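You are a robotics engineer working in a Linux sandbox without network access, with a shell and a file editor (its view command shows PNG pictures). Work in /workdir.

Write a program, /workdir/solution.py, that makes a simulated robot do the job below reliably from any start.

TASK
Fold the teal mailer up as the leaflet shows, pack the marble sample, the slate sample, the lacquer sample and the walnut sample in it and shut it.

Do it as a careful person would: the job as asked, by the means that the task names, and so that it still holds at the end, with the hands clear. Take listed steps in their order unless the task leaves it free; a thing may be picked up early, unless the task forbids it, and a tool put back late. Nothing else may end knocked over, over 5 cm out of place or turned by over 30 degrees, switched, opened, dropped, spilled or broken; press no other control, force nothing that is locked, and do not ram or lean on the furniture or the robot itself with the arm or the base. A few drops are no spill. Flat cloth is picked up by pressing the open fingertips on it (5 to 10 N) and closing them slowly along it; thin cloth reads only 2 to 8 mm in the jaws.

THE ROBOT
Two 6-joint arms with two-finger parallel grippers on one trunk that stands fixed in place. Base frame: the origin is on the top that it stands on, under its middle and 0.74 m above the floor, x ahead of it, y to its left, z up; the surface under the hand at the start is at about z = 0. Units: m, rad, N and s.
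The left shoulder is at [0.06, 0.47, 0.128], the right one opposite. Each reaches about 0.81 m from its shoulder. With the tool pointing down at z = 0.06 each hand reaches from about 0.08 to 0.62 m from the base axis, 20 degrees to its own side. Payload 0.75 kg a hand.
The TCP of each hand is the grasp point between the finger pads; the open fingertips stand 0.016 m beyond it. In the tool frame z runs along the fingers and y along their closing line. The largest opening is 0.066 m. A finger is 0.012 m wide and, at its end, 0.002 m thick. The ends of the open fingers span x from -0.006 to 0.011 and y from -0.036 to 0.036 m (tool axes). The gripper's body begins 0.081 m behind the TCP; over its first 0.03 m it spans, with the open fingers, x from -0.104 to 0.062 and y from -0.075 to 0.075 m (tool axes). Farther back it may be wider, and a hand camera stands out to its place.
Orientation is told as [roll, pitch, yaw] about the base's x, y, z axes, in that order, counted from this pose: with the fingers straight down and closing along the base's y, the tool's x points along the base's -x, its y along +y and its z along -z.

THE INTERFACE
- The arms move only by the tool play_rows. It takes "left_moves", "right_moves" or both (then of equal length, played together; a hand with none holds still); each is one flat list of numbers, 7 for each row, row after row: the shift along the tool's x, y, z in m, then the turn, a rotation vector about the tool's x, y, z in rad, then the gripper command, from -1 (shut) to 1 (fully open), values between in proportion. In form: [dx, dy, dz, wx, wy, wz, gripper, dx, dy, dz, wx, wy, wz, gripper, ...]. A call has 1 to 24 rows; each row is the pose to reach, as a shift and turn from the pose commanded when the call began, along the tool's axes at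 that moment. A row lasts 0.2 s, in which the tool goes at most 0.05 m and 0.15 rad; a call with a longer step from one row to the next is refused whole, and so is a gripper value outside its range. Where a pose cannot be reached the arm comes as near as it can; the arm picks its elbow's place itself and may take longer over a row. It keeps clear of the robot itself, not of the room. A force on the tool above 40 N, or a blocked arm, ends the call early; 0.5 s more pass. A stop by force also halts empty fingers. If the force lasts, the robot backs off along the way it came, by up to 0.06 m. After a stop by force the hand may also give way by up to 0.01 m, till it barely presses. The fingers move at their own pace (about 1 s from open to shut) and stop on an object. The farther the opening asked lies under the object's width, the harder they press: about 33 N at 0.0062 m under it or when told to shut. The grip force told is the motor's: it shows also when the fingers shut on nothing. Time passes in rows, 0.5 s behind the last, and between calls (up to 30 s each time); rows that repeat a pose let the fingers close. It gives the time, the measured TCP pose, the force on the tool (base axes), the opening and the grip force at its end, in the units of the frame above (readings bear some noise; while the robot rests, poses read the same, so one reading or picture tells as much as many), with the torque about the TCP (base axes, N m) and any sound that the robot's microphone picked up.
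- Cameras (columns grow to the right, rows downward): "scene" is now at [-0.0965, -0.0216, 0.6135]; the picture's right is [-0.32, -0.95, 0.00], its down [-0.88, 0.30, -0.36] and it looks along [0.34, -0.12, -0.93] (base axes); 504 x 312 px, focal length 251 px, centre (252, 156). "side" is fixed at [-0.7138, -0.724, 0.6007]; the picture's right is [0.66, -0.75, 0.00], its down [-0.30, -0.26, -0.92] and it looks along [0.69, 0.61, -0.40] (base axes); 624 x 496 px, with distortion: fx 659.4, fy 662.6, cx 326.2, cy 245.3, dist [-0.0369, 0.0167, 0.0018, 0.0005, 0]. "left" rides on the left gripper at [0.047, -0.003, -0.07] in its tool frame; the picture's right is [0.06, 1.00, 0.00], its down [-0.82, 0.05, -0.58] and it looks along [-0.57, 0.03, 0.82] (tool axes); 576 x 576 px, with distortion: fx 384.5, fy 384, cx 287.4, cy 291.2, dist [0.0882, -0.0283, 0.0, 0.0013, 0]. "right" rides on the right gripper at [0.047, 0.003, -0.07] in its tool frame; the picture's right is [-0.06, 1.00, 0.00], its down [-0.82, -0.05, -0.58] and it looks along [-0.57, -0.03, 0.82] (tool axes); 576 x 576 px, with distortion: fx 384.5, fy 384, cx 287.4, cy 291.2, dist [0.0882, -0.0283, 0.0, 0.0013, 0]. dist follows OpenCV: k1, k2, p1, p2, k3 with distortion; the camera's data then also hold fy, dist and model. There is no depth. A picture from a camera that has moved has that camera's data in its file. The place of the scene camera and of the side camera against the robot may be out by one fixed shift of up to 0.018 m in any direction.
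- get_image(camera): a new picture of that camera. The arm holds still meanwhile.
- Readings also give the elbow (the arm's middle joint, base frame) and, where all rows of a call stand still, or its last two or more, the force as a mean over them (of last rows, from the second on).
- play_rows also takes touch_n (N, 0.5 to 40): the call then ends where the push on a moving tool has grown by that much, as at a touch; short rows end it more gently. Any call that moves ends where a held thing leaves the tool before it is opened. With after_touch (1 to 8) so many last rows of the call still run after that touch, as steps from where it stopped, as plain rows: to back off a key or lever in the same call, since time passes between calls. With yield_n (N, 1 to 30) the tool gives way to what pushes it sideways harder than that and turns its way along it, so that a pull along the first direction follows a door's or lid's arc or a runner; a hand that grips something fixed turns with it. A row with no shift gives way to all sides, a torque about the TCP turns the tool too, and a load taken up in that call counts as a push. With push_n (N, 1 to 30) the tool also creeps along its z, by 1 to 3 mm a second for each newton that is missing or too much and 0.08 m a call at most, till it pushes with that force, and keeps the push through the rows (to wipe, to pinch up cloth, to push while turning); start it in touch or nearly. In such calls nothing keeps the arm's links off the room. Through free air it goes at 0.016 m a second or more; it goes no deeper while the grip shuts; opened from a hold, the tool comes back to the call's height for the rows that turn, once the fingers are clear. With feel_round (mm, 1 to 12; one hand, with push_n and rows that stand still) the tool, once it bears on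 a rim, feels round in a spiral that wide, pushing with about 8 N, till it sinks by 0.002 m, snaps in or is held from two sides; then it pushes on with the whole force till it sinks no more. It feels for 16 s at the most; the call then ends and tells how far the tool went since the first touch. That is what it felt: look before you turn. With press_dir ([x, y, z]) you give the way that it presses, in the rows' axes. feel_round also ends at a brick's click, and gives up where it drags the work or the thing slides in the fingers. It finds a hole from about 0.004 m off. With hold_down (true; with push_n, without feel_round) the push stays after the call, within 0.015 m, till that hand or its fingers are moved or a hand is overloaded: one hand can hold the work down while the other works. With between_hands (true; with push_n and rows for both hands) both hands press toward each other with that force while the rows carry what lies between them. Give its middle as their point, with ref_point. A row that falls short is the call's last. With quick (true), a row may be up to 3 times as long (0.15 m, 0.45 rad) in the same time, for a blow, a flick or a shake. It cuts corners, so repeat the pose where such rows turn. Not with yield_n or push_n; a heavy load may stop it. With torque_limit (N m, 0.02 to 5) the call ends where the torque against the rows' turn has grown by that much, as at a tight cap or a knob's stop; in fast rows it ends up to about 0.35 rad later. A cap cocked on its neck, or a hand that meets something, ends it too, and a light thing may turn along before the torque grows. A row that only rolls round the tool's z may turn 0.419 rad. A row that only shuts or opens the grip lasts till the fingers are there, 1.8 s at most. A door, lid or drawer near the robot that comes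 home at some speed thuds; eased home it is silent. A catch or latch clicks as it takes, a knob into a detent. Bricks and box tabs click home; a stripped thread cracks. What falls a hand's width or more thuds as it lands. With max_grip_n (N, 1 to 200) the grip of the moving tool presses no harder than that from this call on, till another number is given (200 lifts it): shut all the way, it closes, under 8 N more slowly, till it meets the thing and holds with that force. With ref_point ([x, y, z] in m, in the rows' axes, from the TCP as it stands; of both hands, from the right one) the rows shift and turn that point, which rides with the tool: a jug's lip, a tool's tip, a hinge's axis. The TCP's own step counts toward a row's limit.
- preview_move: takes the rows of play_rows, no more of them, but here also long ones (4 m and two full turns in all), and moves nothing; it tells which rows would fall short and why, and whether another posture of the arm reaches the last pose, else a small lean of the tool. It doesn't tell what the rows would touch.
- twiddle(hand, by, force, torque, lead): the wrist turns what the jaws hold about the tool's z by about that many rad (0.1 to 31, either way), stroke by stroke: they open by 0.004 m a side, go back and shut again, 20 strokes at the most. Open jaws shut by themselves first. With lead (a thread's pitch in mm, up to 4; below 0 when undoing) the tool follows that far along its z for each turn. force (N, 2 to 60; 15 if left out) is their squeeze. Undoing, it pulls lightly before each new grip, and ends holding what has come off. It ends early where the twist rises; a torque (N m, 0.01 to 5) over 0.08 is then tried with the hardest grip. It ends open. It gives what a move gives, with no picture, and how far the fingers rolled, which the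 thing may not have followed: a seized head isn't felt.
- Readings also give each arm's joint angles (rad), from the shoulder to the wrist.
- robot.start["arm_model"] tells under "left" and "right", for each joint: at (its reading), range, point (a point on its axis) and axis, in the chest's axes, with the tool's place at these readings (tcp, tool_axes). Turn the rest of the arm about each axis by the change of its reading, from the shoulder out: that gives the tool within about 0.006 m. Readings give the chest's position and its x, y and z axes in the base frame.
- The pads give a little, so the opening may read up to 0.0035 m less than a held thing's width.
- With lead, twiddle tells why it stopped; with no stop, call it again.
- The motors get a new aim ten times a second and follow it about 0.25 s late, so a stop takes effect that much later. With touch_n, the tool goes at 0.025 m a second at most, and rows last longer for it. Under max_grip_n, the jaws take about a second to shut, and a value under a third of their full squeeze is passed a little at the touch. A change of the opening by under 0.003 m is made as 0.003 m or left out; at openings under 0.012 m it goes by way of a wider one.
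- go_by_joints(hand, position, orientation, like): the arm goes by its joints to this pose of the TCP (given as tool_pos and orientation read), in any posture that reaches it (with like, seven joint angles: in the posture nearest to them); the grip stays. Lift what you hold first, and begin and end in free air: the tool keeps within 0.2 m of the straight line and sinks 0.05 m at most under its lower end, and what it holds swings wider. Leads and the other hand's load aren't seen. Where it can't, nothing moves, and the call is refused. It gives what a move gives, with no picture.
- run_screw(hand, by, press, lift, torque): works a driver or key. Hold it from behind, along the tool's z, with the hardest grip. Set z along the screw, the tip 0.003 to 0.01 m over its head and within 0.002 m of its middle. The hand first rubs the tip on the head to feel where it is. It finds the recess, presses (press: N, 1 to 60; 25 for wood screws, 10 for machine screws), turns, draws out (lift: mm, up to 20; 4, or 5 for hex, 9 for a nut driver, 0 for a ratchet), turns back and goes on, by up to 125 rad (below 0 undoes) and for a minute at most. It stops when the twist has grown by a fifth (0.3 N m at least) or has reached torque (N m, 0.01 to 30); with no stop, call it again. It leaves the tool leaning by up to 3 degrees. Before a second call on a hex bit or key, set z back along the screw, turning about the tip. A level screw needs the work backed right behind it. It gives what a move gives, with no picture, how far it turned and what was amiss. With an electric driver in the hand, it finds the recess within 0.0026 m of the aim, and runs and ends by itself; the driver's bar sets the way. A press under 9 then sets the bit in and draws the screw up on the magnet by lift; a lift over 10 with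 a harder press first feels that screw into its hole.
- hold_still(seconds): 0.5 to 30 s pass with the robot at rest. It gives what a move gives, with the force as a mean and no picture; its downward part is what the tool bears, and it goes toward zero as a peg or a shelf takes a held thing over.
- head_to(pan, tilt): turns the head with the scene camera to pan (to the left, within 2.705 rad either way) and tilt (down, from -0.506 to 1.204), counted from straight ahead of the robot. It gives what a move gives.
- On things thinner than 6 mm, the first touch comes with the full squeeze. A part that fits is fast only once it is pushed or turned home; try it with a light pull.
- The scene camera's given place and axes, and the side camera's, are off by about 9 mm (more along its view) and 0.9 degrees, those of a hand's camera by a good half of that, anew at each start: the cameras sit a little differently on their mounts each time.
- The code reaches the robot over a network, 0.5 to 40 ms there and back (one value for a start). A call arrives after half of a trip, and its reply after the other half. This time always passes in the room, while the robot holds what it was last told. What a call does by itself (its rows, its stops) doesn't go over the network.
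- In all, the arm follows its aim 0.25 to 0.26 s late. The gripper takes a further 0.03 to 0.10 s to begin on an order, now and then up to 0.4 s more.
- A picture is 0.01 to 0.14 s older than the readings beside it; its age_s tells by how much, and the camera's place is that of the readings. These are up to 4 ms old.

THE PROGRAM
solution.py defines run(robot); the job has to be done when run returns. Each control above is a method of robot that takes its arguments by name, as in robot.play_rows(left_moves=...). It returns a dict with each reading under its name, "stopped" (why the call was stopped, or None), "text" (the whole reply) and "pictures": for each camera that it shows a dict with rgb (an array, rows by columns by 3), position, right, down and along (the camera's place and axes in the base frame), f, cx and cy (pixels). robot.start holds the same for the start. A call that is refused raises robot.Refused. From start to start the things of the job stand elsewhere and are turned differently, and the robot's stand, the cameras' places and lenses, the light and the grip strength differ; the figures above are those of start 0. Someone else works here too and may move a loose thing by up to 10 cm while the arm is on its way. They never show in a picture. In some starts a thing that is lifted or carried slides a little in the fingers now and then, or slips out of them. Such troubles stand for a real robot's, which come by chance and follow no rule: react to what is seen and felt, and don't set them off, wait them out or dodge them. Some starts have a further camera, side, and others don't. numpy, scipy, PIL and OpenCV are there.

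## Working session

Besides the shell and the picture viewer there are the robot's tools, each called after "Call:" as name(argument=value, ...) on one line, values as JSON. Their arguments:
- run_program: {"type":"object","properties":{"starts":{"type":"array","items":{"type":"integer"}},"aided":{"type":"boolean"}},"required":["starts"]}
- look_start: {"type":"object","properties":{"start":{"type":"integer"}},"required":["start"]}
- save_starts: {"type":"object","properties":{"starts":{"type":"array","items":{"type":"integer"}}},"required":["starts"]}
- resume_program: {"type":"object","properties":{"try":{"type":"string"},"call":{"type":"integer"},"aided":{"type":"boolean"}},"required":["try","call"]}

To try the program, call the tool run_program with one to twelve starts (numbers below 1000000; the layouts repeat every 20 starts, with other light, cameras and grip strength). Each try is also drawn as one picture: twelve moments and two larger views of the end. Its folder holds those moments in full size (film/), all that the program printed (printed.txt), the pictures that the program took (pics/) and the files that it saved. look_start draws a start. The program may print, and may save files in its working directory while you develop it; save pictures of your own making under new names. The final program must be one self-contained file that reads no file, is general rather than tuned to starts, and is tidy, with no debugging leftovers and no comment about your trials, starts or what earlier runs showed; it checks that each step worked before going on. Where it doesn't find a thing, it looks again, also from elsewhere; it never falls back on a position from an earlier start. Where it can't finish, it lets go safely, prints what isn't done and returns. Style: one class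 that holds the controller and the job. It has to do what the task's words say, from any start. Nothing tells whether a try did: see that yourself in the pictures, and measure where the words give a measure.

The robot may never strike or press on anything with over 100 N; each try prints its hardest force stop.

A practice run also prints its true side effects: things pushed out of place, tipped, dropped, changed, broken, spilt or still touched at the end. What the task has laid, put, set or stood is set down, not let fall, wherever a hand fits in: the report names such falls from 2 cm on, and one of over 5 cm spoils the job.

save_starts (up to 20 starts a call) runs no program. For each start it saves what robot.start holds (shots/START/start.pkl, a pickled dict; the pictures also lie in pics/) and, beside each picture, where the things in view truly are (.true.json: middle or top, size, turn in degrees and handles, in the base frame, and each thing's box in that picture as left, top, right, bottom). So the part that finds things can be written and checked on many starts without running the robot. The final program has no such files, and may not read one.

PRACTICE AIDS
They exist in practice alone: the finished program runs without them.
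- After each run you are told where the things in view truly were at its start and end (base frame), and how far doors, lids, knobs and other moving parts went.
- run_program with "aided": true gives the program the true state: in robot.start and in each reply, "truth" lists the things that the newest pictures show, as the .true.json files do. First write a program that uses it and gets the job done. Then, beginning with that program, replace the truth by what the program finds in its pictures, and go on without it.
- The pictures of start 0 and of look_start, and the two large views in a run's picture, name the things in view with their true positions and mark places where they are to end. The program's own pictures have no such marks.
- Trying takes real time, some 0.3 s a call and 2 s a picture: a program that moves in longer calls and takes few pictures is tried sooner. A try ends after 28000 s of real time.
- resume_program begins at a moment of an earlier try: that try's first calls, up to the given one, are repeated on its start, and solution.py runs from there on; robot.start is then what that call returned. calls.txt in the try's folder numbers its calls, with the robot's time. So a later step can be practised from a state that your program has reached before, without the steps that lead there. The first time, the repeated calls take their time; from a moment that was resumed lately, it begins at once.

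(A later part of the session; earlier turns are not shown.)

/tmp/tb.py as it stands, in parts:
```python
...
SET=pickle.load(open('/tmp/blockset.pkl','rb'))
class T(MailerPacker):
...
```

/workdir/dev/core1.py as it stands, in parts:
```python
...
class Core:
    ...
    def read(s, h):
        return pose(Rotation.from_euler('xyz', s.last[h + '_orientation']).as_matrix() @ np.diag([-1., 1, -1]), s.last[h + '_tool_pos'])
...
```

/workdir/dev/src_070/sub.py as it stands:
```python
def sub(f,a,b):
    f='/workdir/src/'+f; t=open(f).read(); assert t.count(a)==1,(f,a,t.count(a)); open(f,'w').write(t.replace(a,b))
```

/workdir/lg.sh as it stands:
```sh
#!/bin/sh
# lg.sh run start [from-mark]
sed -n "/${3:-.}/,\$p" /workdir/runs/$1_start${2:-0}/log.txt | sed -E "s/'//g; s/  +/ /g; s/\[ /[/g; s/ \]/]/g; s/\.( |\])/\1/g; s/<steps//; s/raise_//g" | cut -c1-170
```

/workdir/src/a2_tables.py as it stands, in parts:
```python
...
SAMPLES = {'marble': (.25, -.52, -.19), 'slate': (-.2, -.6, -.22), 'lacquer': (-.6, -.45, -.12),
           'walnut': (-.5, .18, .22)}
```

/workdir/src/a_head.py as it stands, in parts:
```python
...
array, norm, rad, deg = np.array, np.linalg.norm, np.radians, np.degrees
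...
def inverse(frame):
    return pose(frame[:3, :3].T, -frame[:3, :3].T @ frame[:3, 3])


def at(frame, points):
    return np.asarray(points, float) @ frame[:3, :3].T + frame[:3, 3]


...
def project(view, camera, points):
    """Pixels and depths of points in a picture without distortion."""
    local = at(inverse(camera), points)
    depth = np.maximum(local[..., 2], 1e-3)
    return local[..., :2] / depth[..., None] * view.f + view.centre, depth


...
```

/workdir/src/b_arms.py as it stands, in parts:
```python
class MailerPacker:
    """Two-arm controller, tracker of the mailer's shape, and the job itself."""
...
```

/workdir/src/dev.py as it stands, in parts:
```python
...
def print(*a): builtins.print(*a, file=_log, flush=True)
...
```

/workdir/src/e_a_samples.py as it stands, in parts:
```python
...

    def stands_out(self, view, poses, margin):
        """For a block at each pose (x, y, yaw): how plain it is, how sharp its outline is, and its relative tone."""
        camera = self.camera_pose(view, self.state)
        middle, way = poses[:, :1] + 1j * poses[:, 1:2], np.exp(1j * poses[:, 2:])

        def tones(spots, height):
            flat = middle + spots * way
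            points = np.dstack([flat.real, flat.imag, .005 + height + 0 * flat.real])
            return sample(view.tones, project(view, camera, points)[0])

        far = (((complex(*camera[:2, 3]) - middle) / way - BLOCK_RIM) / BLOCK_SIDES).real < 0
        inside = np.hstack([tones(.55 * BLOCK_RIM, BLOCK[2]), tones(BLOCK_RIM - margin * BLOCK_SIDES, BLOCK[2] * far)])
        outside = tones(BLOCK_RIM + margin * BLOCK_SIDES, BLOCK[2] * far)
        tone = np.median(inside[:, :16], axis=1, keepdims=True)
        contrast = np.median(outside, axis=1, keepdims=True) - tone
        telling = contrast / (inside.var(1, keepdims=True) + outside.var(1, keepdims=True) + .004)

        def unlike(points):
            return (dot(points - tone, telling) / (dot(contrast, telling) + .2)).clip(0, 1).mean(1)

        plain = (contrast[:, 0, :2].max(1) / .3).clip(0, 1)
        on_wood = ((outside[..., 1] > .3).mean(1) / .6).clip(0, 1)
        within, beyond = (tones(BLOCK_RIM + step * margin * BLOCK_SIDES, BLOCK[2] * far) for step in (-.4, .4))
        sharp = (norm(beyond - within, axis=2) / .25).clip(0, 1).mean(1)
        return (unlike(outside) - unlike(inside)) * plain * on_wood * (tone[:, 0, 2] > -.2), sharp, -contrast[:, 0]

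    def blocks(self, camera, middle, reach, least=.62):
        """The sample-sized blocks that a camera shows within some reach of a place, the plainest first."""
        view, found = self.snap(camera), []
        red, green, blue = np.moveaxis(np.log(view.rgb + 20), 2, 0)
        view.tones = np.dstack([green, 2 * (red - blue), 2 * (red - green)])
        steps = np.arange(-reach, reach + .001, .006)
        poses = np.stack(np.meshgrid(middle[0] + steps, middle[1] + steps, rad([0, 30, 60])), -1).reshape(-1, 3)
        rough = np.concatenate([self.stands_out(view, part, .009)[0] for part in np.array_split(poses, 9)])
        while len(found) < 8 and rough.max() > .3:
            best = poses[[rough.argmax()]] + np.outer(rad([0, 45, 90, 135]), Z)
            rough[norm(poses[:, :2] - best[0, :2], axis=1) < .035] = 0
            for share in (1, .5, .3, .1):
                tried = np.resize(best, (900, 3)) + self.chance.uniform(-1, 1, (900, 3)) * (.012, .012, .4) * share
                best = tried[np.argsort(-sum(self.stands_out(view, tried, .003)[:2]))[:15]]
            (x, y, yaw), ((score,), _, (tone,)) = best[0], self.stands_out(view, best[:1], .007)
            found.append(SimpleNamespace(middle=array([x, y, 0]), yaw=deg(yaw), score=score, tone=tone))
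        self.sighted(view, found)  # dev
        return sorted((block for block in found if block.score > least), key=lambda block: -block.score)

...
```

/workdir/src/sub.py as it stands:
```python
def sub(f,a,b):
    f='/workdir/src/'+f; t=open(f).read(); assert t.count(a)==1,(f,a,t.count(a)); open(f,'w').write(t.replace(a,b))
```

```bash
cd /workdir; ./lg.sh 086 207 'MARK fold_in_the_right_lid_wing' | cut -c1-150 | head -60
```

```text
MARK fold_in_the_right_lid_wing call 794 t 1066.5
L 800 approach<press_on [240 67 1] e [-0.2 -0 0.3] s83 r94 
 bear bear<press_on z -0.2 r tip [-38.9 -90.9 68.1] err [-0.1 0 0] F 19 w 0.0
L 810 approach<crease_tuck [241 69 1] e [-0.1 -0.2 0.2] s83 l72 
 at 817 tuck l tip [32.3 18.8 181.6] err [0.3 -1.1 0.7] F 9 w 1.9
L 823 crease_tuck [241 69 1] e [0.2 -0.3 0.4] s76 l76 tf 56(-2) 
MARK crease_the_tuck_flap call 824 t 1117.0
L 828 approach<shut_lid [241 69 1] e [0.2 -0.9 0.1] s75 l97 
 at 831 2 90 l tip [34.5 11.7 184.6] err [-2.9 1.6 0.4] F 5 w 42.6
 at 832 2 112 l tip [40.9 11.6 183.8] err [1.3 2.1 15.5] F 22 w 42.6
 !! 833 shut_lid stopped in row 6 (left hand): the force on the tool passed its limit at 42 N (the readings are from after the stop)
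 at 834 25 113 l tip [8.9 6.4 173.3] err [4.1 -2.6 30.7] F 28 w 44.8
 at 835 46 115 l tip [-8.4 11 124.4] err [8.1 1.2 9] F 4 w 45.4
 at 837 56 116 l tip [-12.1 12.4 107.1] err [10.6 2.5 6.2] F 4 w 45.8
 at 838 61 116 l tip [-14.4 12.9 95.1] err [10.8 2.8 1.4] F 3 w 45.4
 at 839 67 112 l tip [-17.3 14.2 85.3] err [11.6 4 0.3] F 4 w 48.6
 at 843 down l tip [-38.3 12.2 69.8] err [0.5 1.1 -0.1] F 8 w 65.6
L 847 press_lid<shut_lid [281 56 -17] e [-1.8 -1.3 0.4] s64 l84 rlwi 88(-8) llwi 88(-2) lwat 90(-9) tf 45(+30) 
Trying to shut the lid: the lid does not stay shut.
L 856 regroup [281 54 -18] e [-1.7 -3 0.3] s67 l70 r64 rlwi 88(-7) lwat 90(-9) l 58(+0) 
L 861 regroup [283 56 -18] e [-0.1 -1.7 0.1] s71 lwat 90(-9) liwa 90(+8) 
L 865 approach<press_on [284 57 -18] e [0.3 -0.6 0.1] s70 r75 rlwi 88(-18) 
 bear bear<press_on z -1.0 r tip [-37.8 -91.7 67.1] err [-0 -0.1 -0.1] F 19 w 0.0
L 875 approach<shut_lid [284 58 -18] e [-0.5 -1.9 0.3] s76 l97 rlwi 89(-19) 
 at 880 45 90 l tip [-32.3 9.5 119.1] err [-3.9 -0.7 -8] F 8 w 48.0
 at 881 45 115 l tip [-22.3 9.4 108.7] err [-6.2 -0.8 -8.1] F 9 w 45.8
 at 882 46 115 l tip [-22.4 9.5 105] err [-5.4 -0.7 -10.3] F 3 w 45.8
 at 884 56 116 l tip [-23.8 13.5 90.7] err [-0.8 3.2 -10.1] F 5 w 45.4
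 at 885 61 116 l tip [-25.4 13.5 84.9] err [0.1 3.2 -8.7] F 5 w 45.4
 at 886 67 112 l tip [-29.9 14.3 75.7] err [-0.6 4.1 -9.1] F 5 w 48.3
 at 890 down l tip [-47.1 12.5 68.8] err [-0.8 0.3 -0.7] F 21 w 65.6
L 894 press_lid<shut_lid [303 50 -22] e [-2.6 -1.1 -0] s66 l79 rlwi 88(-20) lwat 89(-9) tf 48(+8) 
Trying to shut the lid: the lid does not stay shut.
L 903 regroup [305 49 -22] e [-1.4 -2.4 -0] s71 l77 r75 rlwi 88(-21) lwat 89(-9) 
L 908 regroup [306 50 -22] e [0.3 -1.1 -0.1] s72 lwat 89(-9) liwa 90(+8) 
Trying to shut the lid: the right hand cannot reach that far.
L 912 regroup [307 50 -22] e [0.7 -0.6 -0.2] s72 l50 r50 lwat 89(-9) liwa 90(+8) 
L 917 regroup [307 50 -22] e [0.8 -0.7 -0.1] s72 lwat 89(-9) liwa 90(+8) 
Trying to shut the lid: the right hand cannot reach that far.
MARK shut_the_lid call 919 t 1251.1
MARK take_the_hands_away call 922 t 1254.5
Not done: shut the lid.
```

```bash
cd /workdir; ./lg.sh 086 206 'MARK fold_in_the_left_ears' | grep -vE "slid|held thing|lift 0.0 l tip.*w 0.0|^ at [0-9]+ \(90, (88|89|90), (37|42|50|68)|approach|carry|grip_front|level|trimmed" | sed 's/ lift 0.0//' | cut -c1-125 | head -75
```

```text
MARK fold_in_the_left_ears call 460 t 637.9
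 bear bear<pry z 0.6 l tip [-23.2 221.1 26.4] err [0 -0.1 0.2] F 20 w 64.2
L 486 pry<start_side [248 85 -10] e [0.8 -3.3 0.4] s68 l77 liwa 23(+0) 
L 506 start_side<fold_side [249 83 -11] e [2.1 -2.1 0.6] s75 l50 liwa 34(-7) lowa 34(+0) 
 at 520 (45, 2, 26) l tip [-21.2 155.2 43.4] err [-1.7 -1.1 -0.4] F 1 w 22.8
 at 521 (70, 4, 28) lift -0.2 l tip [-21.3 129.8 57.4] err [-1.2 0 -1.6] F 5 w 22.6
 at 522 (90, 10, 30) lift 0.6 l tip [-21.4 105.1 63.7] err [-1.3 0.6 0.1] F 7 w 22.6
 at 523 (90, 45, 35) lift 0.6 l tip [-20.8 99.2 61.5] err [-0.7 0.4 -0.4] F 15 w 23.6
 at 524 (90, 70, 35) lift 0.6 l tip [-21.9 95.3 52.5] err [-1.7 0.5 -5.2] F 13 w 23.4
 at 525 (90, 90, 35) lift 0.6 l tip [-23.3 92.6 45.3] err [-3.1 -1 -4.8] F 18 w 31.8
 at 526 (90, 90, 35) lift 0.6 l tip [-25.1 89.8 36.8] err [-4.7 -1.2 -6.5] F 17 w 39.6
L 528 roll_side<fold_side [248 91 -9] e [2 -1.3 -0.1] s73 lfe 89(-5) lowa 86(+1) lwat 73(+16) liwa 66(-30) lbe 89(-3) 
 at 537 pinched l tip [-10.9 91.2 35.4] err [-1.3 -4.1 -0.2] F 10 w 13.4
 at 539 dragged l tip [-10.8 94.5 23.6] err [-1 -0.5 1.1] F 14 w 9.0
 at 546 pinched l tip [-10.9 92.2 35.3] err [-1.2 -3.1 -0.3] F 11 w 13.6
 at 548 dragged l tip [-10.7 95.4 22.8] err [-1 0.4 0.3] F 15 w 8.8
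 at 555 pinched l tip [-9.5 92.6 35.5] err [0.1 -2.7 -0.2] F 11 w 13.6
 at 557 dragged l tip [-9.7 95.7 23.6] err [0 0.6 1.1] F 16 w 9.0
 at 564 pinched l tip [-9.1 92.8 36.6] err [0.5 -2.4 0.9] F 9 w 13.6
 at 566 dragged l tip [-9.4 96.1 23.6] err [0.4 1 1.1] F 16 w 8.8
L 572 fold_side [246 92 -9] e [0.9 -2.3 0.3] s77 l87 liwa 73(-19) lwat 43(+20) lowa 52(-2) lbe 86(+1) 
Trying to fold the left wall: the left wall springs open again.
L 581 regroup [245 91 -10] e [0.7 -2.8 -0.1] s75 l92 r47 liwa 73(-13) lwat 43(+14) 
L 586 regroup [246 91 -9] e [2.1 -2.6 0.5] s82 lwat 43(+15) liwa 73(-13) 
 at 608 (90, 70, 35) l tip [-21.4 95.2 52.5] err [-1.4 0.4 -4.6] F 14 w 23.6
 at 609 (90, 90, 35) l tip [-23.9 92.4 45.3] err [-3.8 -1.1 -4.1] F 21 w 31.8
 at 610 (90, 90, 35) l tip [-27.2 89 36.5] err [-6.9 -2 -6.2] F 21 w 39.6
L 612 roll_side<fold_side [248 90 -10] e [1.4 -1.3 -0.3] s76 lowa 86(+2) lwat 58(+31) liwa 82(-46) 
 at 620 pinched l tip [-10.6 91.1 34.8] err [-1 -4.2 -0.9] F 10 w 13.6
 at 622 dragged l tip [-9.7 94 22.6] err [-0 -1 0.1] F 16 w 9.0
 at 629 pinched l tip [-9.9 91.6 34.6] err [-0.3 -3.7 -1.1] F 11 w 13.6
 at 631 dragged l tip [-9.3 94.5 23.4] err [0.4 -0.5 0.9] F 15 w 8.8
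 at 637 pinched l tip [-11.1 91.9 34.2] err [-1.5 -3.4 -1.4] F 11 w 13.6
 at 639 dragged l tip [-9.7 94.8 23.1] err [-0.1 -0.2 0.6] F 16 w 8.8
 at 645 pinched l tip [-10 92 34.4] err [-0.4 -3.3 -1.2] F 10 w 13.6
 at 647 dragged l tip [-9.3 95 22.8] err [0.4 0 0.3] F 16 w 9.0
L 653 fold_side [247 90 -9] e [0.5 -2.1 0.1] s71 l88 liwa 74(-19) lwat 44(+19) lowa 52(-2) 
Trying to fold the left wall: the left wall springs open again.
L 662 regroup [247 89 -10] e [0.7 -3.1 -0.1] s79 l91 r69 liwa 74(-13) lwat 44(+14) lfe 87(+10) 
L 667 regroup [248 89 -10] e [1.4 -3 0.4] s84 lwat 44(+14) liwa 74(-13) lfe 87(+10) 
 at 689 (90, 70, 35) l tip [-21.9 95.6 53] err [-1.8 0.8 -4.2] F 16 w 23.4
 at 690 (90, 90, 35) l tip [-24.5 91 43.1] err [-4.3 -2.6 -6.3] F 19 w 32.8
 at 691 (90, 90, 35) l tip [-25.9 88.2 36.2] err [-5.6 -2.9 -6.4] F 21 w 39.2
L 693 roll_side<fold_side [252 87 -10] e [1.5 -1.1 -0.2] s75 lfe 89(+8) lowa 86(+2) lwat 60(+29) liwa 80(-44) lbe 89(-3) 
 at 703 pinched l tip [-12.2 90.6 33.5] err [-2.6 -4.8 -2.1] F 11 w 13.6
 at 705 dragged l tip [-11.5 93.8 22.9] err [-1.9 -1.3 0.4] F 14 w 8.8
 at 712 pinched l tip [-11 91.3 34.9] err [-1.4 -4 -0.8] F 10 w 13.6
 at 714 dragged l tip [-10.5 94.3 23.2] err [-0.9 -0.8 0.7] F 16 w 9.0
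 at 720 pinched l tip [-11.3 91.3 34.3] err [-1.7 -4 -1.3] F 11 w 13.6
 at 722 dragged l tip [-10.3 94.5 23.2] err [-0.7 -0.5 0.7] F 14 w 9.0
 at 729 pinched l tip [-10.4 91.7 34.1] err [-0.9 -3.7 -1.6] F 9 w 13.6
 at 731 dragged l tip [-10.4 94.6 23.2] err [-0.7 -0.5 0.7] F 15 w 8.8
L 737 fold_side [250 87 -9] e [0.4 -1.7 0] s68 l86 liwa 74(-18) lfe 87(+12) lwat 44(+19) lowa 52(-2) 
Trying to fold the left wall: the left wall springs open again.
L 746 regroup [249 86 -10] e [0.8 -3.8 -0.2] s77 l90 r65 liwa 74(-12) lwat 44(+13) lfe 87(+14) 
L 751 regroup [250 87 -9] e [2 -2.6 0.5] s86 lwat 44(+14) liwa 74(-12) lfe 87(+14) 
 at 771 (90, 70, 35) l tip [-24.5 95 50.1] err [-4.4 0.2 -7] F 19 w 26.4
 at 772 (90, 90, 35) l tip [-25.2 91.6 43.7] err [-5 -2.1 -5.7] F 24 w 31.6
 at 773 (90, 90, 35) l tip [-26.5 88.4 35.2] err [-6.2 -2.7 -7.5] F 21 w 39.2
L 775 roll_side<fold_side [252 85 -10] e [1.6 -1.6 -0.1] s77 lfe 90(+11) lowa 89(+0) lwat 94(-5) liwa 69(-33) 
 at 786 pinched l tip [-10.1 90.7 35.6] err [-0.5 -4.6 -0.1] F 9 w 13.6
 at 788 dragged l tip [-9.8 93.6 23.9] err [-0.2 -1.4 1.4] F 16 w 9.0
 at 795 pinched l tip [-10.6 91.3 35.2] err [-0.9 -3.9 -0.5] F 11 w 13.8
 at 797 dragged l tip [-10 94.3 23.8] err [-0.3 -0.8 1.3] F 15 w 9.0
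 at 803 pinched l tip [-11.2 91.7 34.8] err [-1.5 -3.5 -0.9] F 9 w 14.0
 at 805 dragged l tip [-10.6 94.6 22.8] err [-0.9 -0.5 0.3] F 15 w 9.0
 at 811 pinched l tip [-10.5 92.2 34.4] err [-0.8 -3.1 -1.2] F 10 w 13.6
 at 813 dragged l tip [-9.9 95 23.8] err [-0.3 -0 1.3] F 15 w 9.0
L 819 fold_side [252 85 -9] e [2 -1.9 -0.1] s71 l90 lwat 78(+4) lfe 90(+11) liwa 102(-12) lbe 90(-7) 
 !! 825 bear<bear heard: click, click
 bear bear<press_on z 1.4 l tip [-22.2 93.2 67.7] err [-0.2 0.5 -0] F 26 w 0.0
L 831 fold_side [252 85 -9] e [2.1 -2.1 -0.2] s71 l93 
MARK fold_the_left_wall call 832 t 1105.6
L 846 contents<make_room [240 70 0] e [1.8 -2 0.1] s79 
MARK bring_the_mailer_to_the_samples call 847 t 1122.6
```

```bash
cd /workdir; ./lg.sh 086 206 'MARK bring' | grep -E "^B|^Trying|took" | cut -c1-110 | head -24;  ./lg.sh 086 202 'MARK pack_the_lacq' | grep -E "^B|^Trying|took" | cut -c1-110 | head
```

```text
B 848 scene w90 (1 -4 y0) s89 (0 -5 y-0) m88 (2 -7 y2) l59 (2 -6 y1) ?50
B 851 right w80 (-6 -3 y-1) ?62 ?54 ?52 ?49
B 853 right w79 (-4 -3 y-1) ?56 ?53 ?52 ?40
B 855 right ?68 w63 (-0 6 y4) ?62 ?44 ?44
B 862 right w63 (-7 1 y-90) ?45
B 867 right w67 (-1 -3 y-2) ?30
Trying to pack the marble sample: the sample is not where it was seen.
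B 881 scene w91 (0 -4 y-0) s90 (0 -5 y-1) m88 (2 -6 y3) l59 (2 -5 y-1) ?49
B 884 right w78 (-4 -2 y-1) ?58 ?55 ?55 ?53
B 886 right w86 (-2 -2 y-0) ?61 ?53 ?53 ?40
B 888 right w69 (-1 1 y-1) ?57 ?43 ?42 ?41
B 893 right m70 (-2 -1 y0) ?52
B 898 right m61 (-1 -0 y1) ?45 m5 (-19 14 y-51) ?0
 at 903 took q2 t-12 h3.2 r tip [-164.8 -199.6 9.4] err [0.8 0.8 -0] F 1 w 49.2
B 919 scene w90 (1 -4 y-0) s89 (0 -5 y-1) ?50 l50 (2 -5 y-1) ?39
B 922 right w79 (-3 -3 y-1) ?57 ?52 ?52 ?51
B 924 right w86 (-3 -3 y-2) ?56 ?53 ?52 ?41
B 926 right l91 (2 -2 y-1) w81 (0 1 y2) ?52 ?49 ?43
B 933 right s73 (-5 -1 y-1) ?46
B 937 right s40 (16 -10 y87) s39 (-10 -7 y-86)
Trying to pack the slate sample: the sample is not where it was seen.
B 951 scene w92 (0 -4 y-0) s89 (0 -5 y-0) l60 (1 -5 y0) ?49 ?49
B 954 right w77 (-3 -3 y-1) ?52 ?51 ?51 ?49
B 956 right w84 (-2 -3 y-0) ?56 ?51 ?50 ?38
B 674 scene w91 (0 4 y-1) ?58 ?46 ?44 ?42
B 682 right w82 (3 5 y-0)
B 686 right w61 (6 4 y-89) ?34
Trying to pack the walnut sample: the sample is not where it was seen.
B 701 scene w94 (-1 3 y2) ?57 ?51 ?47 ?44
B 708 right w84 (1 5 y-1)
B 713 right w93 (2 5 y1)
 at 720 took q2 t0 h4.1 r tip [-10.1 -229.6 8.4] err [0.9 -0.6 -0.7] F 1 w 49.0
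```

```bash
cd /workdir; ./lg.sh 086 206 '^B 956' | grep -E "^B|^Trying|took" | cut -c1-110 | head -14; cat /tmp/show.py | head -20; python3 /tmp/show.py 086:206:862,867,933,937 086:202:682,686
```

```text
B 956 right w84 (-2 -3 y-0) ?56 ?51 ?50 ?38
B 958 right w75 (0 0 y-3) ?53 ?46 ?41 ?40
B 964 right ?30 s23 (-3 -1 y0)
Trying to pack the slate sample: the sample is not where it was seen.
B 978 scene w92 (-0 -4 y0) s90 (-0 -5 y-0) l49 (1 -4 y-1) ?46 ?45
B 981 right w89 (-5 1 y0) l81 (-3 1 y2) s64 (-3 1 y-4) ?56 ?56
B 986 right ?32
Trying to pack the slate sample: the sample is not where it was seen.
B 1000 scene w93 (-0 -3 y1) s89 (-1 -5 y-0) l79 (1 -5 y2) ?47 ?43
B 1007 right s73 (-4 -2 y2)
B 1012 right s70 (-3 -2 y-2)
 at 1016 took q2 t-12 h3.1 r tip [-86.1 -294.2 8.7] err [-0.2 0.4 -0.7] F 1 w 49.2
B 1032 scene w91 (-0 -2 y-1) ?50 ?41 ?40 ?40
B 1035 right w90 (-4 1 y-1) l71 (-3 1 y1) ?56 ?54 ?51
import sys,glob,cv2,numpy as np
def files(d):
    calls=[int(l.split()[0]) for l in open(d+'/calls.txt') if 'get_image' in l]
    pics=sorted([f for f in glob.glob(d+'/pics/*.png') if '/000_' not in f],key=lambda f:int(f.split('/')[-1].split('_')[0]))
    return dict(zip(calls[::-1],pics[::-1]))
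rows=[]
for a in sys.argv[1:]:
    r,st,ns=a.split(':'); F=files('/workdir/runs/%s_start%s'%(r,st))
    rows.append(np.hstack([cv2.resize(cv2.imread(F[int(n)]),(400,400)) for n in ns.split(',')]))
cv2.imwrite('/tmp/m.png',np.vstack(rows))Traceback (most recent call last):
  File "/tmp/show.py", line 10, in <module>
    cv2.imwrite('/tmp/m.png',np.vstack(rows))
                             ~~~~~~~~~^^^^^^
    return _nx.concatenate(arrs, 0, dtype=dtype, casting=casting)
           ~~~~~~~~~~~~~~~^^^^^^^^^^^^^^^^^^^^^^^^^^^^^^^^^^^^^^^
ValueError: all the input array dimensions except for the concatenation axis must match exactly, but along dimension 1, the array at index 0 has size 1600 and the array at index 1 has size 800
```

View /tmp/m.png

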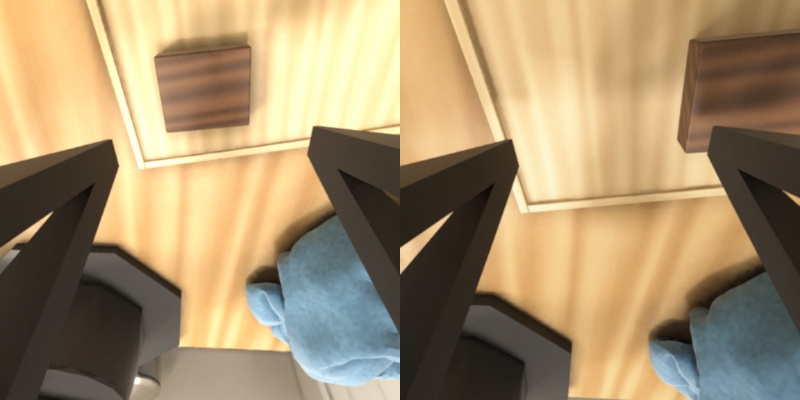

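```bash
cd /workdir; python3 /tmp/show.py 086:206:848,862,933 086:206:937,964,986 && python3 -c "
import cv2; a=cv2.imread('/tmp/m.png'); cv2.imwrite('/tmp/m.png',cv2.resize(a,(1050,700)))"
```

```text
(no output)
```

View /tmp/m.png

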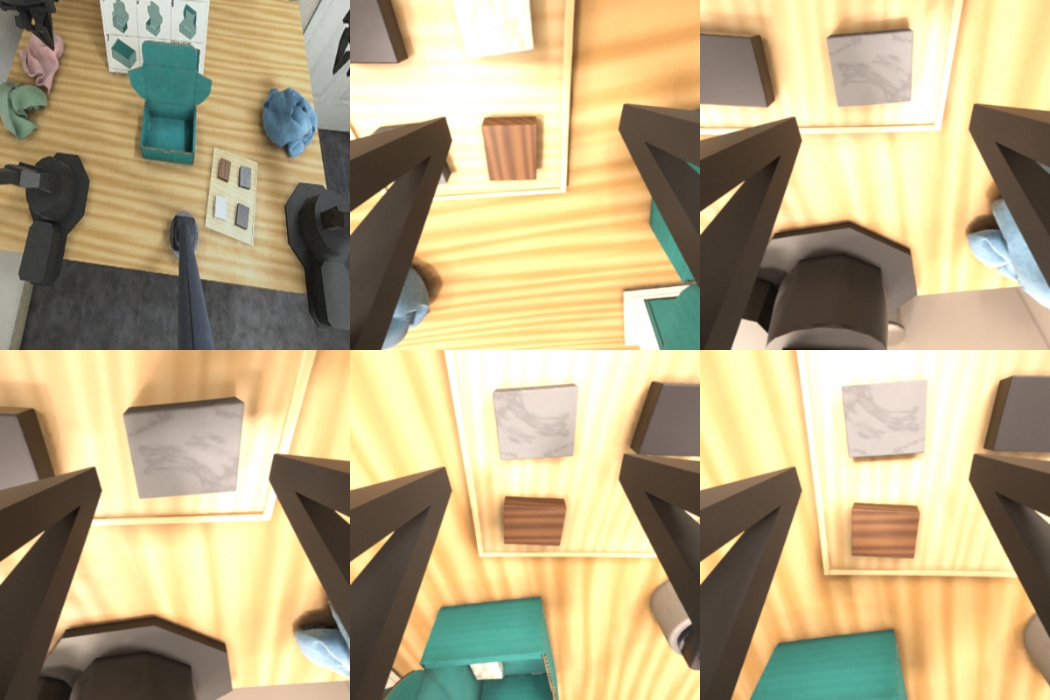

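```bash
cat /tmp/tb.py; echo ------; cat /tmp/tsc.py; ls /workdir/runs/086_start206/pics | head -5; head -c 600 /workdir/runs/086_start206/pics/$(ls /workdir/runs/086_start206/pics | grep json | tail -1)
```

```text
import os,pickle,json,glob,re,sys,time
from multiprocessing import Pool
src=''.join(open('/workdir/src/'+f).read() for f in('a_head.py','a2_tables.py','b_arms.py','c_eyes.py','d_job.py','e_a_samples.py')); exec(src)
SET=pickle.load(open('/tmp/blockset.pkl','rb'))
class T(MailerPacker):
    def __init__(s,o): s.o=o; s.state=None; s.chance=np.random.default_rng(int(os.environ.get("SEED",0)))
    def sighted(s,*a): pass
    def camera_pose(s,v,st): return s.o['pose']
    def snap(s,camera):
        shot=s.o['shot']; f,centre=shot['f'],array([shot['cx'],shot['cy']])
        lens=array([[f,0,centre[0]],[0,shot.get('fy',f),centre[1]],[0,0,1]]); ideal=array([[f,0,centre[0]],[0,f,centre[1]],[0,0,1]])
        rgb=cv2.undistort(np.float32(cv2.imread(s.o['file'])[...,::-1]),lens,array(shot.get('dist',[0.]*5)),None,ideal)
        s.v=SimpleNamespace(camera=camera,f=f,centre=centre,q=None if camera=='scene' else 1,rgb=cv2.GaussianBlur(rgb,(0,0),.5 if camera=='scene' else 1.)); return s.v
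def one(o):
    name=[k for k in SAMPLES if k not in o['packed']][0]; t=o['truth'][name]; s=T(o); t0=time.time()
    c=array(t['centre'])*(1,1,0)+mm(5,-4,0); b=sorted(s.blocks('right',c,.033,0),key=lambda one:-(one.score-10*norm(one.middle-c)))
    if not b: return o,name,0,np.full(2,99.),99,None
    b=b[0]; e=(b.middle[:2]-t['centre'][:2])*1000; y=(b.yaw-t['yaw']+90)%180-90
    im=np.uint8(s.v.rgb.clip(0,255))[...,::-1].copy()
    for z in (.005,.021):
        P=at(place(*b.middle[:2],b.yaw),[(x*.02,yy*.025,z) for x,yy in((1,1),(1,-1),(-1,-1),(-1,1))]); cv2.polylines(im,[np.int32(project(s.v,o['pose'],P)[0])],True,(0,255,0) if z>.01 else (255,0,0),2)
    cv2.putText(im,'%s %d %.0f'%(o['run'][:3]+'_'+o['run'][9:],o['n'],b.score*100),(5,400),0,1.1,(0,0,255),3)
    return o,name,b.score,e,y,cv2.resize(im[:420,50:520],(235,210))
if __name__=='__main__':
    with Pool(8) as P: R=P.map(one,[o for o in SET if o['camera']=='right'])
    for name in SAMPLES:
        r=[x for x in R if x[1]==name]; y=np.abs([x[4] for x in r]); e=array([norm(x[3]) for x in r]); sc=array([x[2] for x in r])
        print(name,len(r),'score',np.percentile(sc*100,[0,10,50]).round(),'yaw err',np.percentile(y,[50,90,100]).round(1),'pos err',np.percentile(e,[50,90,100]).round(1))
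    W=sorted([x for x in R if x[5] is not None],key=lambda x:-(abs(x[4]) if len(sys.argv)>1 else -x[2]))[:15]
    for x in W: print(x[0]['run'],x[0]['n'],x[1],round(x[2]*100),x[3].round(),round(x[4]),end=' | ')
    cv2.imwrite('/tmp/m.png',np.vstack([np.hstack([x[5] for x in W[i:i+5]]) for i in (0,5,10)]))
------
exec(open('/tmp/tb.py').read().split('def one')[0])
def one(o):
    s=T(o); s.packed=o['packed']; s.mirages=[]; t0=time.process_time(); s.travel=lambda *a:1/0
    bl=s.blocks('scene',(.18,-.1),.33,0); dt=time.process_time()-t0; out=[]; used=set()
    for k in SAMPLES:
        if k in o['packed']: continue
        t=o['truth'][k]; i=min(range(len(bl)),key=lambda i:norm(bl[i].middle[:2]-t['centre'][:2])); b=bl[i]; used.add(i)
        out.append((k,b.score,norm(b.middle[:2]-t['centre'][:2])*1000,abs((b.yaw-t['yaw']+90)%180-90),b.tone,o['run'],o['n']))
    return out,max([b.score for i,b in enumerate(bl) if i not in used],default=0),dt
with Pool(2) as P: R=P.map(one,[o for o in SET if o['camera']=='scene'])
for k in SAMPLES:
    r=[x for a in R for x in a[0] if x[0]==k]; print(k,len(r),'score',np.percentile([x[1]*100 for x in r],[0,10,50]).round(),'pos',np.percentile([x[2] for x in r],[50,90,100]).round(),'yaw',np.percentile([x[3] for x in r],[50,90,100]).round(),'tone',np.round(np.mean([x[4] for x in r],0),2),np.round(np.std([x[4] for x in r],0),2))
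print('false',np.percentile([a[1]*100 for a in R],[50,90,100]).round(),'time',np.mean([a[2] for a in R]))
print([(x[0],x[5],x[6],round(x[1]*100),round(x[2]),round(x[3])) for a in R for x in a[0] if x[1]<.7 or x[3]>15][:20])
000_left.json
000_left.png
000_right.json
000_right.png
000_scene.json
{"position": [0.1495, -0.2623, 0.2399], "right": [-0.9887, 0.1465, -0.0317], "down": [0.1003, 0.8039, 0.5862], "along": [0.1114, 0.5764, -0.8096], "f": 384.5, "cx": 287.4, "cy": 291.2, "fy": 384.0, "dist": [0.0882, -0.0283, 0.0, 0.0013, 0], "model": "radial", "age_s": 0.022}
```

```bash
grep -l blockset /tmp/*.py /workdir/src/*.py /workdir/dev/*.py 2>/dev/null; for f in $(grep -l "dump.*blockset" /tmp/*.py); do cat $f; done | cut -c1-260
```

```text
/tmp/mkset.py
/tmp/tb.py
import pickle,json,glob,re,sys
sys.path.insert(0,'/workdir/src'); from lay import L
src=''.join(open('/workdir/src/'+f).read() for f in('a_head.py','a2_tables.py','b_arms.py','c_eyes.py','d_job.py','e_a_samples.py')); exec(src)
def files(d):
    calls=[int(l.split()[0]) for l in open(d+'/calls.txt') if 'get_image' in l]
    pics=sorted([f for f in glob.glob(d+'/pics/*.png') if '/000_' not in f],key=lambda f:int(f.split('/')[-1].split('_')[0]))
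    return dict(zip(calls[::-1],pics[::-1]))
out=[]
for d in sorted(glob.glob('/workdir/runs/06[4-7]_start*')+glob.glob('/workdir/runs/070_start*')):
    n=int(d.split('start')[1]); F=files(d); st=None
    for l in open(d+'/log.txt'):
        m=re.match(r'MARK (\w+)',l)
        if m: st=m[1]
        m=re.match(r'B (\d+) (right|scene) +(.*)',l)
        if m and st and int(m[1]) in F:
            S=pickle.load(open(d+'/state_%s.pkl'%st,'rb')); f=F[int(m[1])]; p=json.load(open(f[:-3]+'json'))
            if m[2] not in f: continue
            class R: start=pickle.load(open('/workdir/shots/%d/start.pkl'%n,'rb'))
            s=MailerPacker(R); s.state=S['state']; mount=s.snap.__func__ and None
            axes=Rotation.from_matrix(np.c_[p['right'],p['down'],p['along']]).as_matrix(); C=pose(axes,p['position'])
            view=SimpleNamespace(camera=m[2],mount=C,q=None)
            if m[2]=='right':
                p0=R.start['pictures']['right']; M0=inverse(s.reading('right'))@pose(Rotation.from_matrix(np.c_[p0['right'],p0['down'],p0['along']]).as_matrix(),p0['position'])
                view.q=s.posture('right',C@inverse(M0))[0]; view.mount=M0
            out.append(dict(run=d.split('/')[-1],n=int(m[1]),camera=m[2],file=f,shot=p,pose=s.camera_pose(view,s.state),log=m[3],packed=S['packed'],truth={k:L[n][k+' sample'] for k in SAMPLES}))
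pickle.dump(out,open('/tmp/blockset.pkl','wb')); print(len(out),sum(o['camera']=='right' for o in out))
```

```bash
cd /tmp; python3 - <<'E'
s=open('/tmp/mkset.py').read()
s=s.replace("glob.glob('/workdir/runs/070_start*')","glob.glob('/workdir/runs/070_start*')+glob.glob('/workdir/runs/08[16]_start*')")
s=s.replace("n=int(d.split('start')[1]);","n=int(d.split('start')[1])%20;")
s=s.replace("        if m: st=m[1]\n","        if m: st=m[1]\n        if l.startswith('DROP'): st=None\n")
s=s.replace("truth={k:L[n][k+' sample'] for k in SAMPLES}","truth={k:S['T'].get(k+' sample',L[n][k+' sample']) for k in SAMPLES}")
s=s.replace("s=MailerPacker(R);","s=MailerPacker(R); s.last=S['last'] if 0 else s.last;")
open('/tmp/mkset.py','w').write(s)
s=open('/tmp/tb.py').read()
s=s.replace("""    name=[k for k in SAMPLES if k not in o['packed']][0]; t=o['truth'][name]; s=T(o); t0=time.time()
""","""    name=o['name']; t=o['truth'][name]; s=T(o); t0=time.time()
""")
s=s.replace("""    with Pool(8) as P: R=P.map(one,[o for o in SET if o['camera']=='right'])
""","""    todo=[]
    for o in SET:
        if o['camera']!='right' or o['n'] in (645,) and '138' in o['run']: continue
        for k in SAMPLES:
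            l=at(inverse(o['pose']),o['truth'][k]['centre']); x,y=l[:2]/l[2]*384+(287,291)
            if k not in o['packed'] and 0<l[2]<.21 and 200<x<380 and 0<y<230: todo.append(dict(o,name=k))
    with Pool(2) as P: R=P.map(one,todo)
""")
s=s.replace("    for x in W: print(x[0]['run'],x[0]['n'],x[1],","    for x in W: print(x[0]['run'].replace('_start','_'),x[0]['n'],x[1][0],")
open('/tmp/tb.py','w').write(s)
E
export OMP_NUM_THREADS=1; time python3 mkset.py; time python3 tb.py
```

```text
418 271
marble 63 score [39. 58. 80.] yaw err [ 1.   2.8 85.3] pos err [ 2.9  8.  51.1]
slate 66 score [23. 64. 93.] yaw err [ 1.1  3.4 84.3] pos err [ 4.   8.7 48.1]
lacquer 66 score [50. 86. 95.] yaw err [0.7 1.7 3.7] pos err [3.6 6.4 7.4]
walnut 58 score [ 5. 77. 87.] yaw err [0.7 1.9 2.4] pos err [ 3.   5.9 33.7]
070_17 674 w 5 [34. -1.] 2 | 086_206 924 s 23 [ 23. -26.] 84 | 086_206 956 s 29 [ 23. -27.] 84 | 086_206 986 s 31 [40. 26.] -53 | 086_202 686 w 32 [7. 4.] 2 | 086_206 886 s 36 [34. 32.] 39 | 086_206 862 m 39 [50. 10.] -80 | 086_206 964 s 40 [26. 19.] -18 | 086_206 853 s 44 [35. 29.] -63 | 086_218 558 m 49 [10. -7.] -85 | 086_203 547 m 50 [6. 6.] 0 | 086_206 1042 l 50 [-1.  1.] 1 | 070_14 527 m 51 [2. 1.] 0 | 086_203 551 m 52 [5. 6.] -2 | 086_206 937 s 55 [-4. -2.] -3 | 
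real	0m4.964s
user	0m4.404s
sys	0m0.318s

real	0m11.875s
user	0m21.202s
sys	0m1.215s
```

View /tmp/m.png

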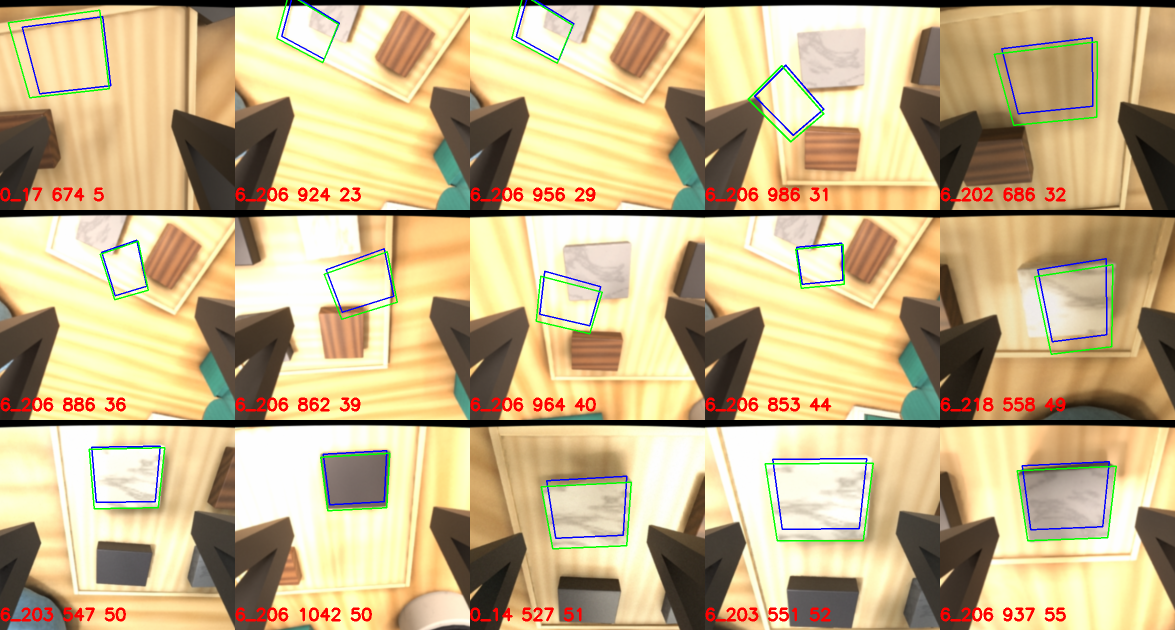

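```bash
cd /workdir/src; PYTHONPATH=. python3 - <<'E'
from sub import sub
sub('e_a_samples.py', '''        on_wood = ((outside[..., 1] > .3).mean(1) / .6).clip(0, 1)
''', '''        glaring = outside[..., 0] > np.log(262)
        on_wood = (((outside[..., 1] > .3) | glaring).mean(1) / .6).clip(0, 1)
''')
E
cd /tmp; export OMP_NUM_THREADS=1; python3 tb.py; echo; python3 tsc.py | cut -c1-600
```

```text
marble 63 score [39. 58. 80.] yaw err [ 1.   2.8 85.3] pos err [ 3.   8.  50.7]
slate 66 score [24. 63. 93.] yaw err [ 0.9  2.7 89.9] pos err [3.6 6.3 8.9]
lacquer 66 score [75. 87. 95.] yaw err [0.7 1.7 3.7] pos err [3.6 6.4 7.4]
walnut 58 score [ 5. 77. 87.] yaw err [0.7 1.9 2.4] pos err [ 3.   5.9 33.7]
070_17 674 w 5 [34. -1.] 2 | 086_206 886 s 24 [ 8. -1.] -69 | 086_202 686 w 32 [7. 4.] 2 | 086_206 862 m 39 [50.  9.] -80 | 086_206 986 s 40 [-3. -2.] 0 | 086_206 964 s 47 [-3. -1.] 0 | 086_206 853 s 47 [2. 2.] 89 | 086_206 956 s 47 [1. 2.] -90 | 086_218 558 m 49 [10. -7.] -85 | 086_206 924 s 50 [1. 2.] 89 | 070_14 527 m 51 [2. 1.] 0 | 086_203 547 m 51 [5. 6.] 0 | 086_203 551 m 52 [5. 6.] -2 | 086_206 937 s 55 [-4. -2.] -3 | 067_0 503 m 56 [-1.  2.] 1 | 
marble 43 score [68. 77. 87.] pos [ 6.  9. 11.] yaw [1. 3. 5.] tone [ 0.18 -0.55 -0.2 ] [0.08 0.07 0.06]
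slate 75 score [44. 83. 89.] pos [ 4.  6. 36.] yaw [1. 2. 7.] tone [-0.26 -0.65 -0.22] [0.05 0.09 0.05]
lacquer 117 score [40. 83. 93.] pos [4. 6. 6.] yaw [1. 2. 5.] tone [-0.62 -0.57 -0.15] [0.16 0.14 0.08]
walnut 147 score [79. 86. 91.] pos [ 3.  6. 75.] yaw [1. 2. 4.] tone [-0.53  0.16  0.24] [0.05 0.08 0.04]
false [57. 61. 66.] time 0.6996676206054421
[('slate', '081_start111', 542, 44, 36, 7), ('slate', '081_start113', 561, 69, 12, 2), ('marble', '081_start116', 557, 68, 3, 1), ('lacquer', '086_start206', 848, 59, 6, 1), ('lacquer', '086_start206', 881, 59, 5, 1), ('lacquer', '086_start206', 919, 60, 5, 0), ('lacquer', '086_start206', 951, 60, 5, 0), ('lacquer', '086_start206', 978, 49, 4, 2), ('lacquer', '086_start206', 1032, 40, 4, 5)]
```

View /tmp/m.png

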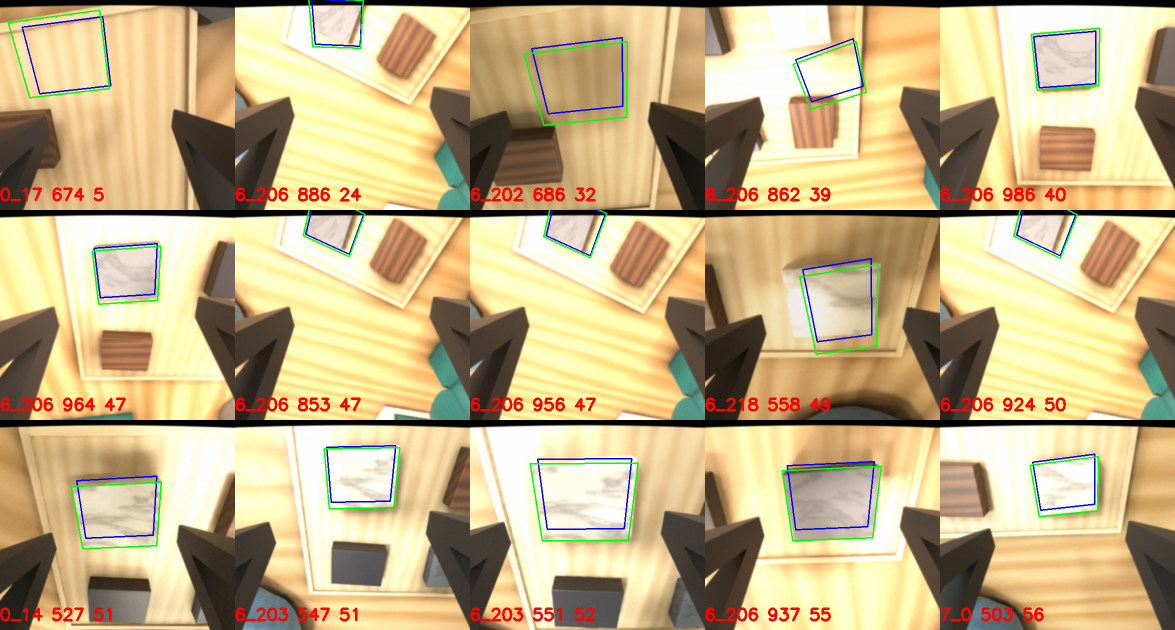

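```bash
cat > /tmp/tc.py <<'E'
exec(open('/tmp/tb.py').read().split('def one')[0])
import inspect,textwrap
np.set_printoptions(precision=2,suppress=True,linewidth=200)
code=open('/workdir/src/e_a_samples.py').read(); code=textwrap.dedent(code[code.index('    def stands_out'):code.index('    def blocks')])
code=code[:code.rindex('    return')]+'    return locals()\n'; G=dict(globals()); exec(code,G); ims=[]
for run,n,k in (('086_start206',848,'lacquer'),('086_start206',1032,'lacquer'),('086_start206',986,'slate'),('086_start206',937,'slate'),('070_start14',527,'marble'),('086_start203',551,'marble')):
    o=[o for o in SET if o['run']==run and o['n']==n][0]; s=T(o); t=o['truth'][k]; c=array(t['centre'])*(1,1,0)
    b=min(s.blocks(o['camera'],c,.012,-1),key=lambda b:norm(b.middle-c)); L=G['stands_out'](s,s.v,array([[*b.middle[:2],rad(b.yaw)]]),.007)
    print(run,n,k,'score %.2f'%b.score,'out %.2f in %.2f'%(L['unlike'](L['outside'])[0],L['unlike'](L['inside'])[0]),'plain',L['plain'],'wood',L['on_wood'],'sharp',L['sharp'],'contrast',L['contrast'][0,0],'sd in',L['inside'][0].std(0),'out',L['outside'][0].std(0))
    p=project(s.v,o['pose'],c[None]+.014*Z)[0][0].astype(int); r=30 if o['camera']=='scene' else 130
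    ims.append(cv2.resize(cv2.getRectSubPix(np.uint8(s.v.rgb.clip(0,255))[...,::-1].copy(),(2*r,2*r),tuple(map(float,p))),(180,180)))
cv2.imwrite('/tmp/m.png',np.hstack(ims))
E
python3 /tmp/tc.py
```

```text
086_start206 848 lacquer score 0.49 out 0.99 in 0.04 plain [1.] wood [0.52] sharp [0.98] contrast [0.41 0.37 0.06] sd in [0.05 0.04 0.02] out [0.04 0.05 0.03]
086_start206 1032 lacquer score 0.40 out 0.98 in 0.03 plain [1.] wood [0.42] sharp [1.] contrast [0.4  0.37 0.06] sd in [0.1  0.08 0.04] out [0.03 0.05 0.03]
086_start206 986 slate score 0.40 out 0.92 in 0.01 plain [0.43] wood [1.] sharp [0.92] contrast [ 0.13 -0.16 -0.14] sd in [0.03 0.01 0.01] out [0.   0.11 0.  ]
086_start206 937 slate score 0.56 out 0.65 in 0.09 plain [1.] wood [1.] sharp [0.99] contrast [ 0.34  0.22 -0.14] sd in [0.11 0.02 0.01] out [0.15 0.4  0.18]
070_start14 527 marble score 0.51 out 0.55 in 0.04 plain [1.] wood [1.] sharp [0.97] contrast [-0.04  0.4   0.14] sd in [0.05 0.03 0.02] out [0.21 0.36 0.15]
086_start203 551 marble score 0.52 out 0.62 in 0.09 plain [1.] wood [1.] sharp [0.91] contrast [-0.03  0.4   0.07] sd in [0.06 0.07 0.03] out [0.09 0.29 0.11]
```

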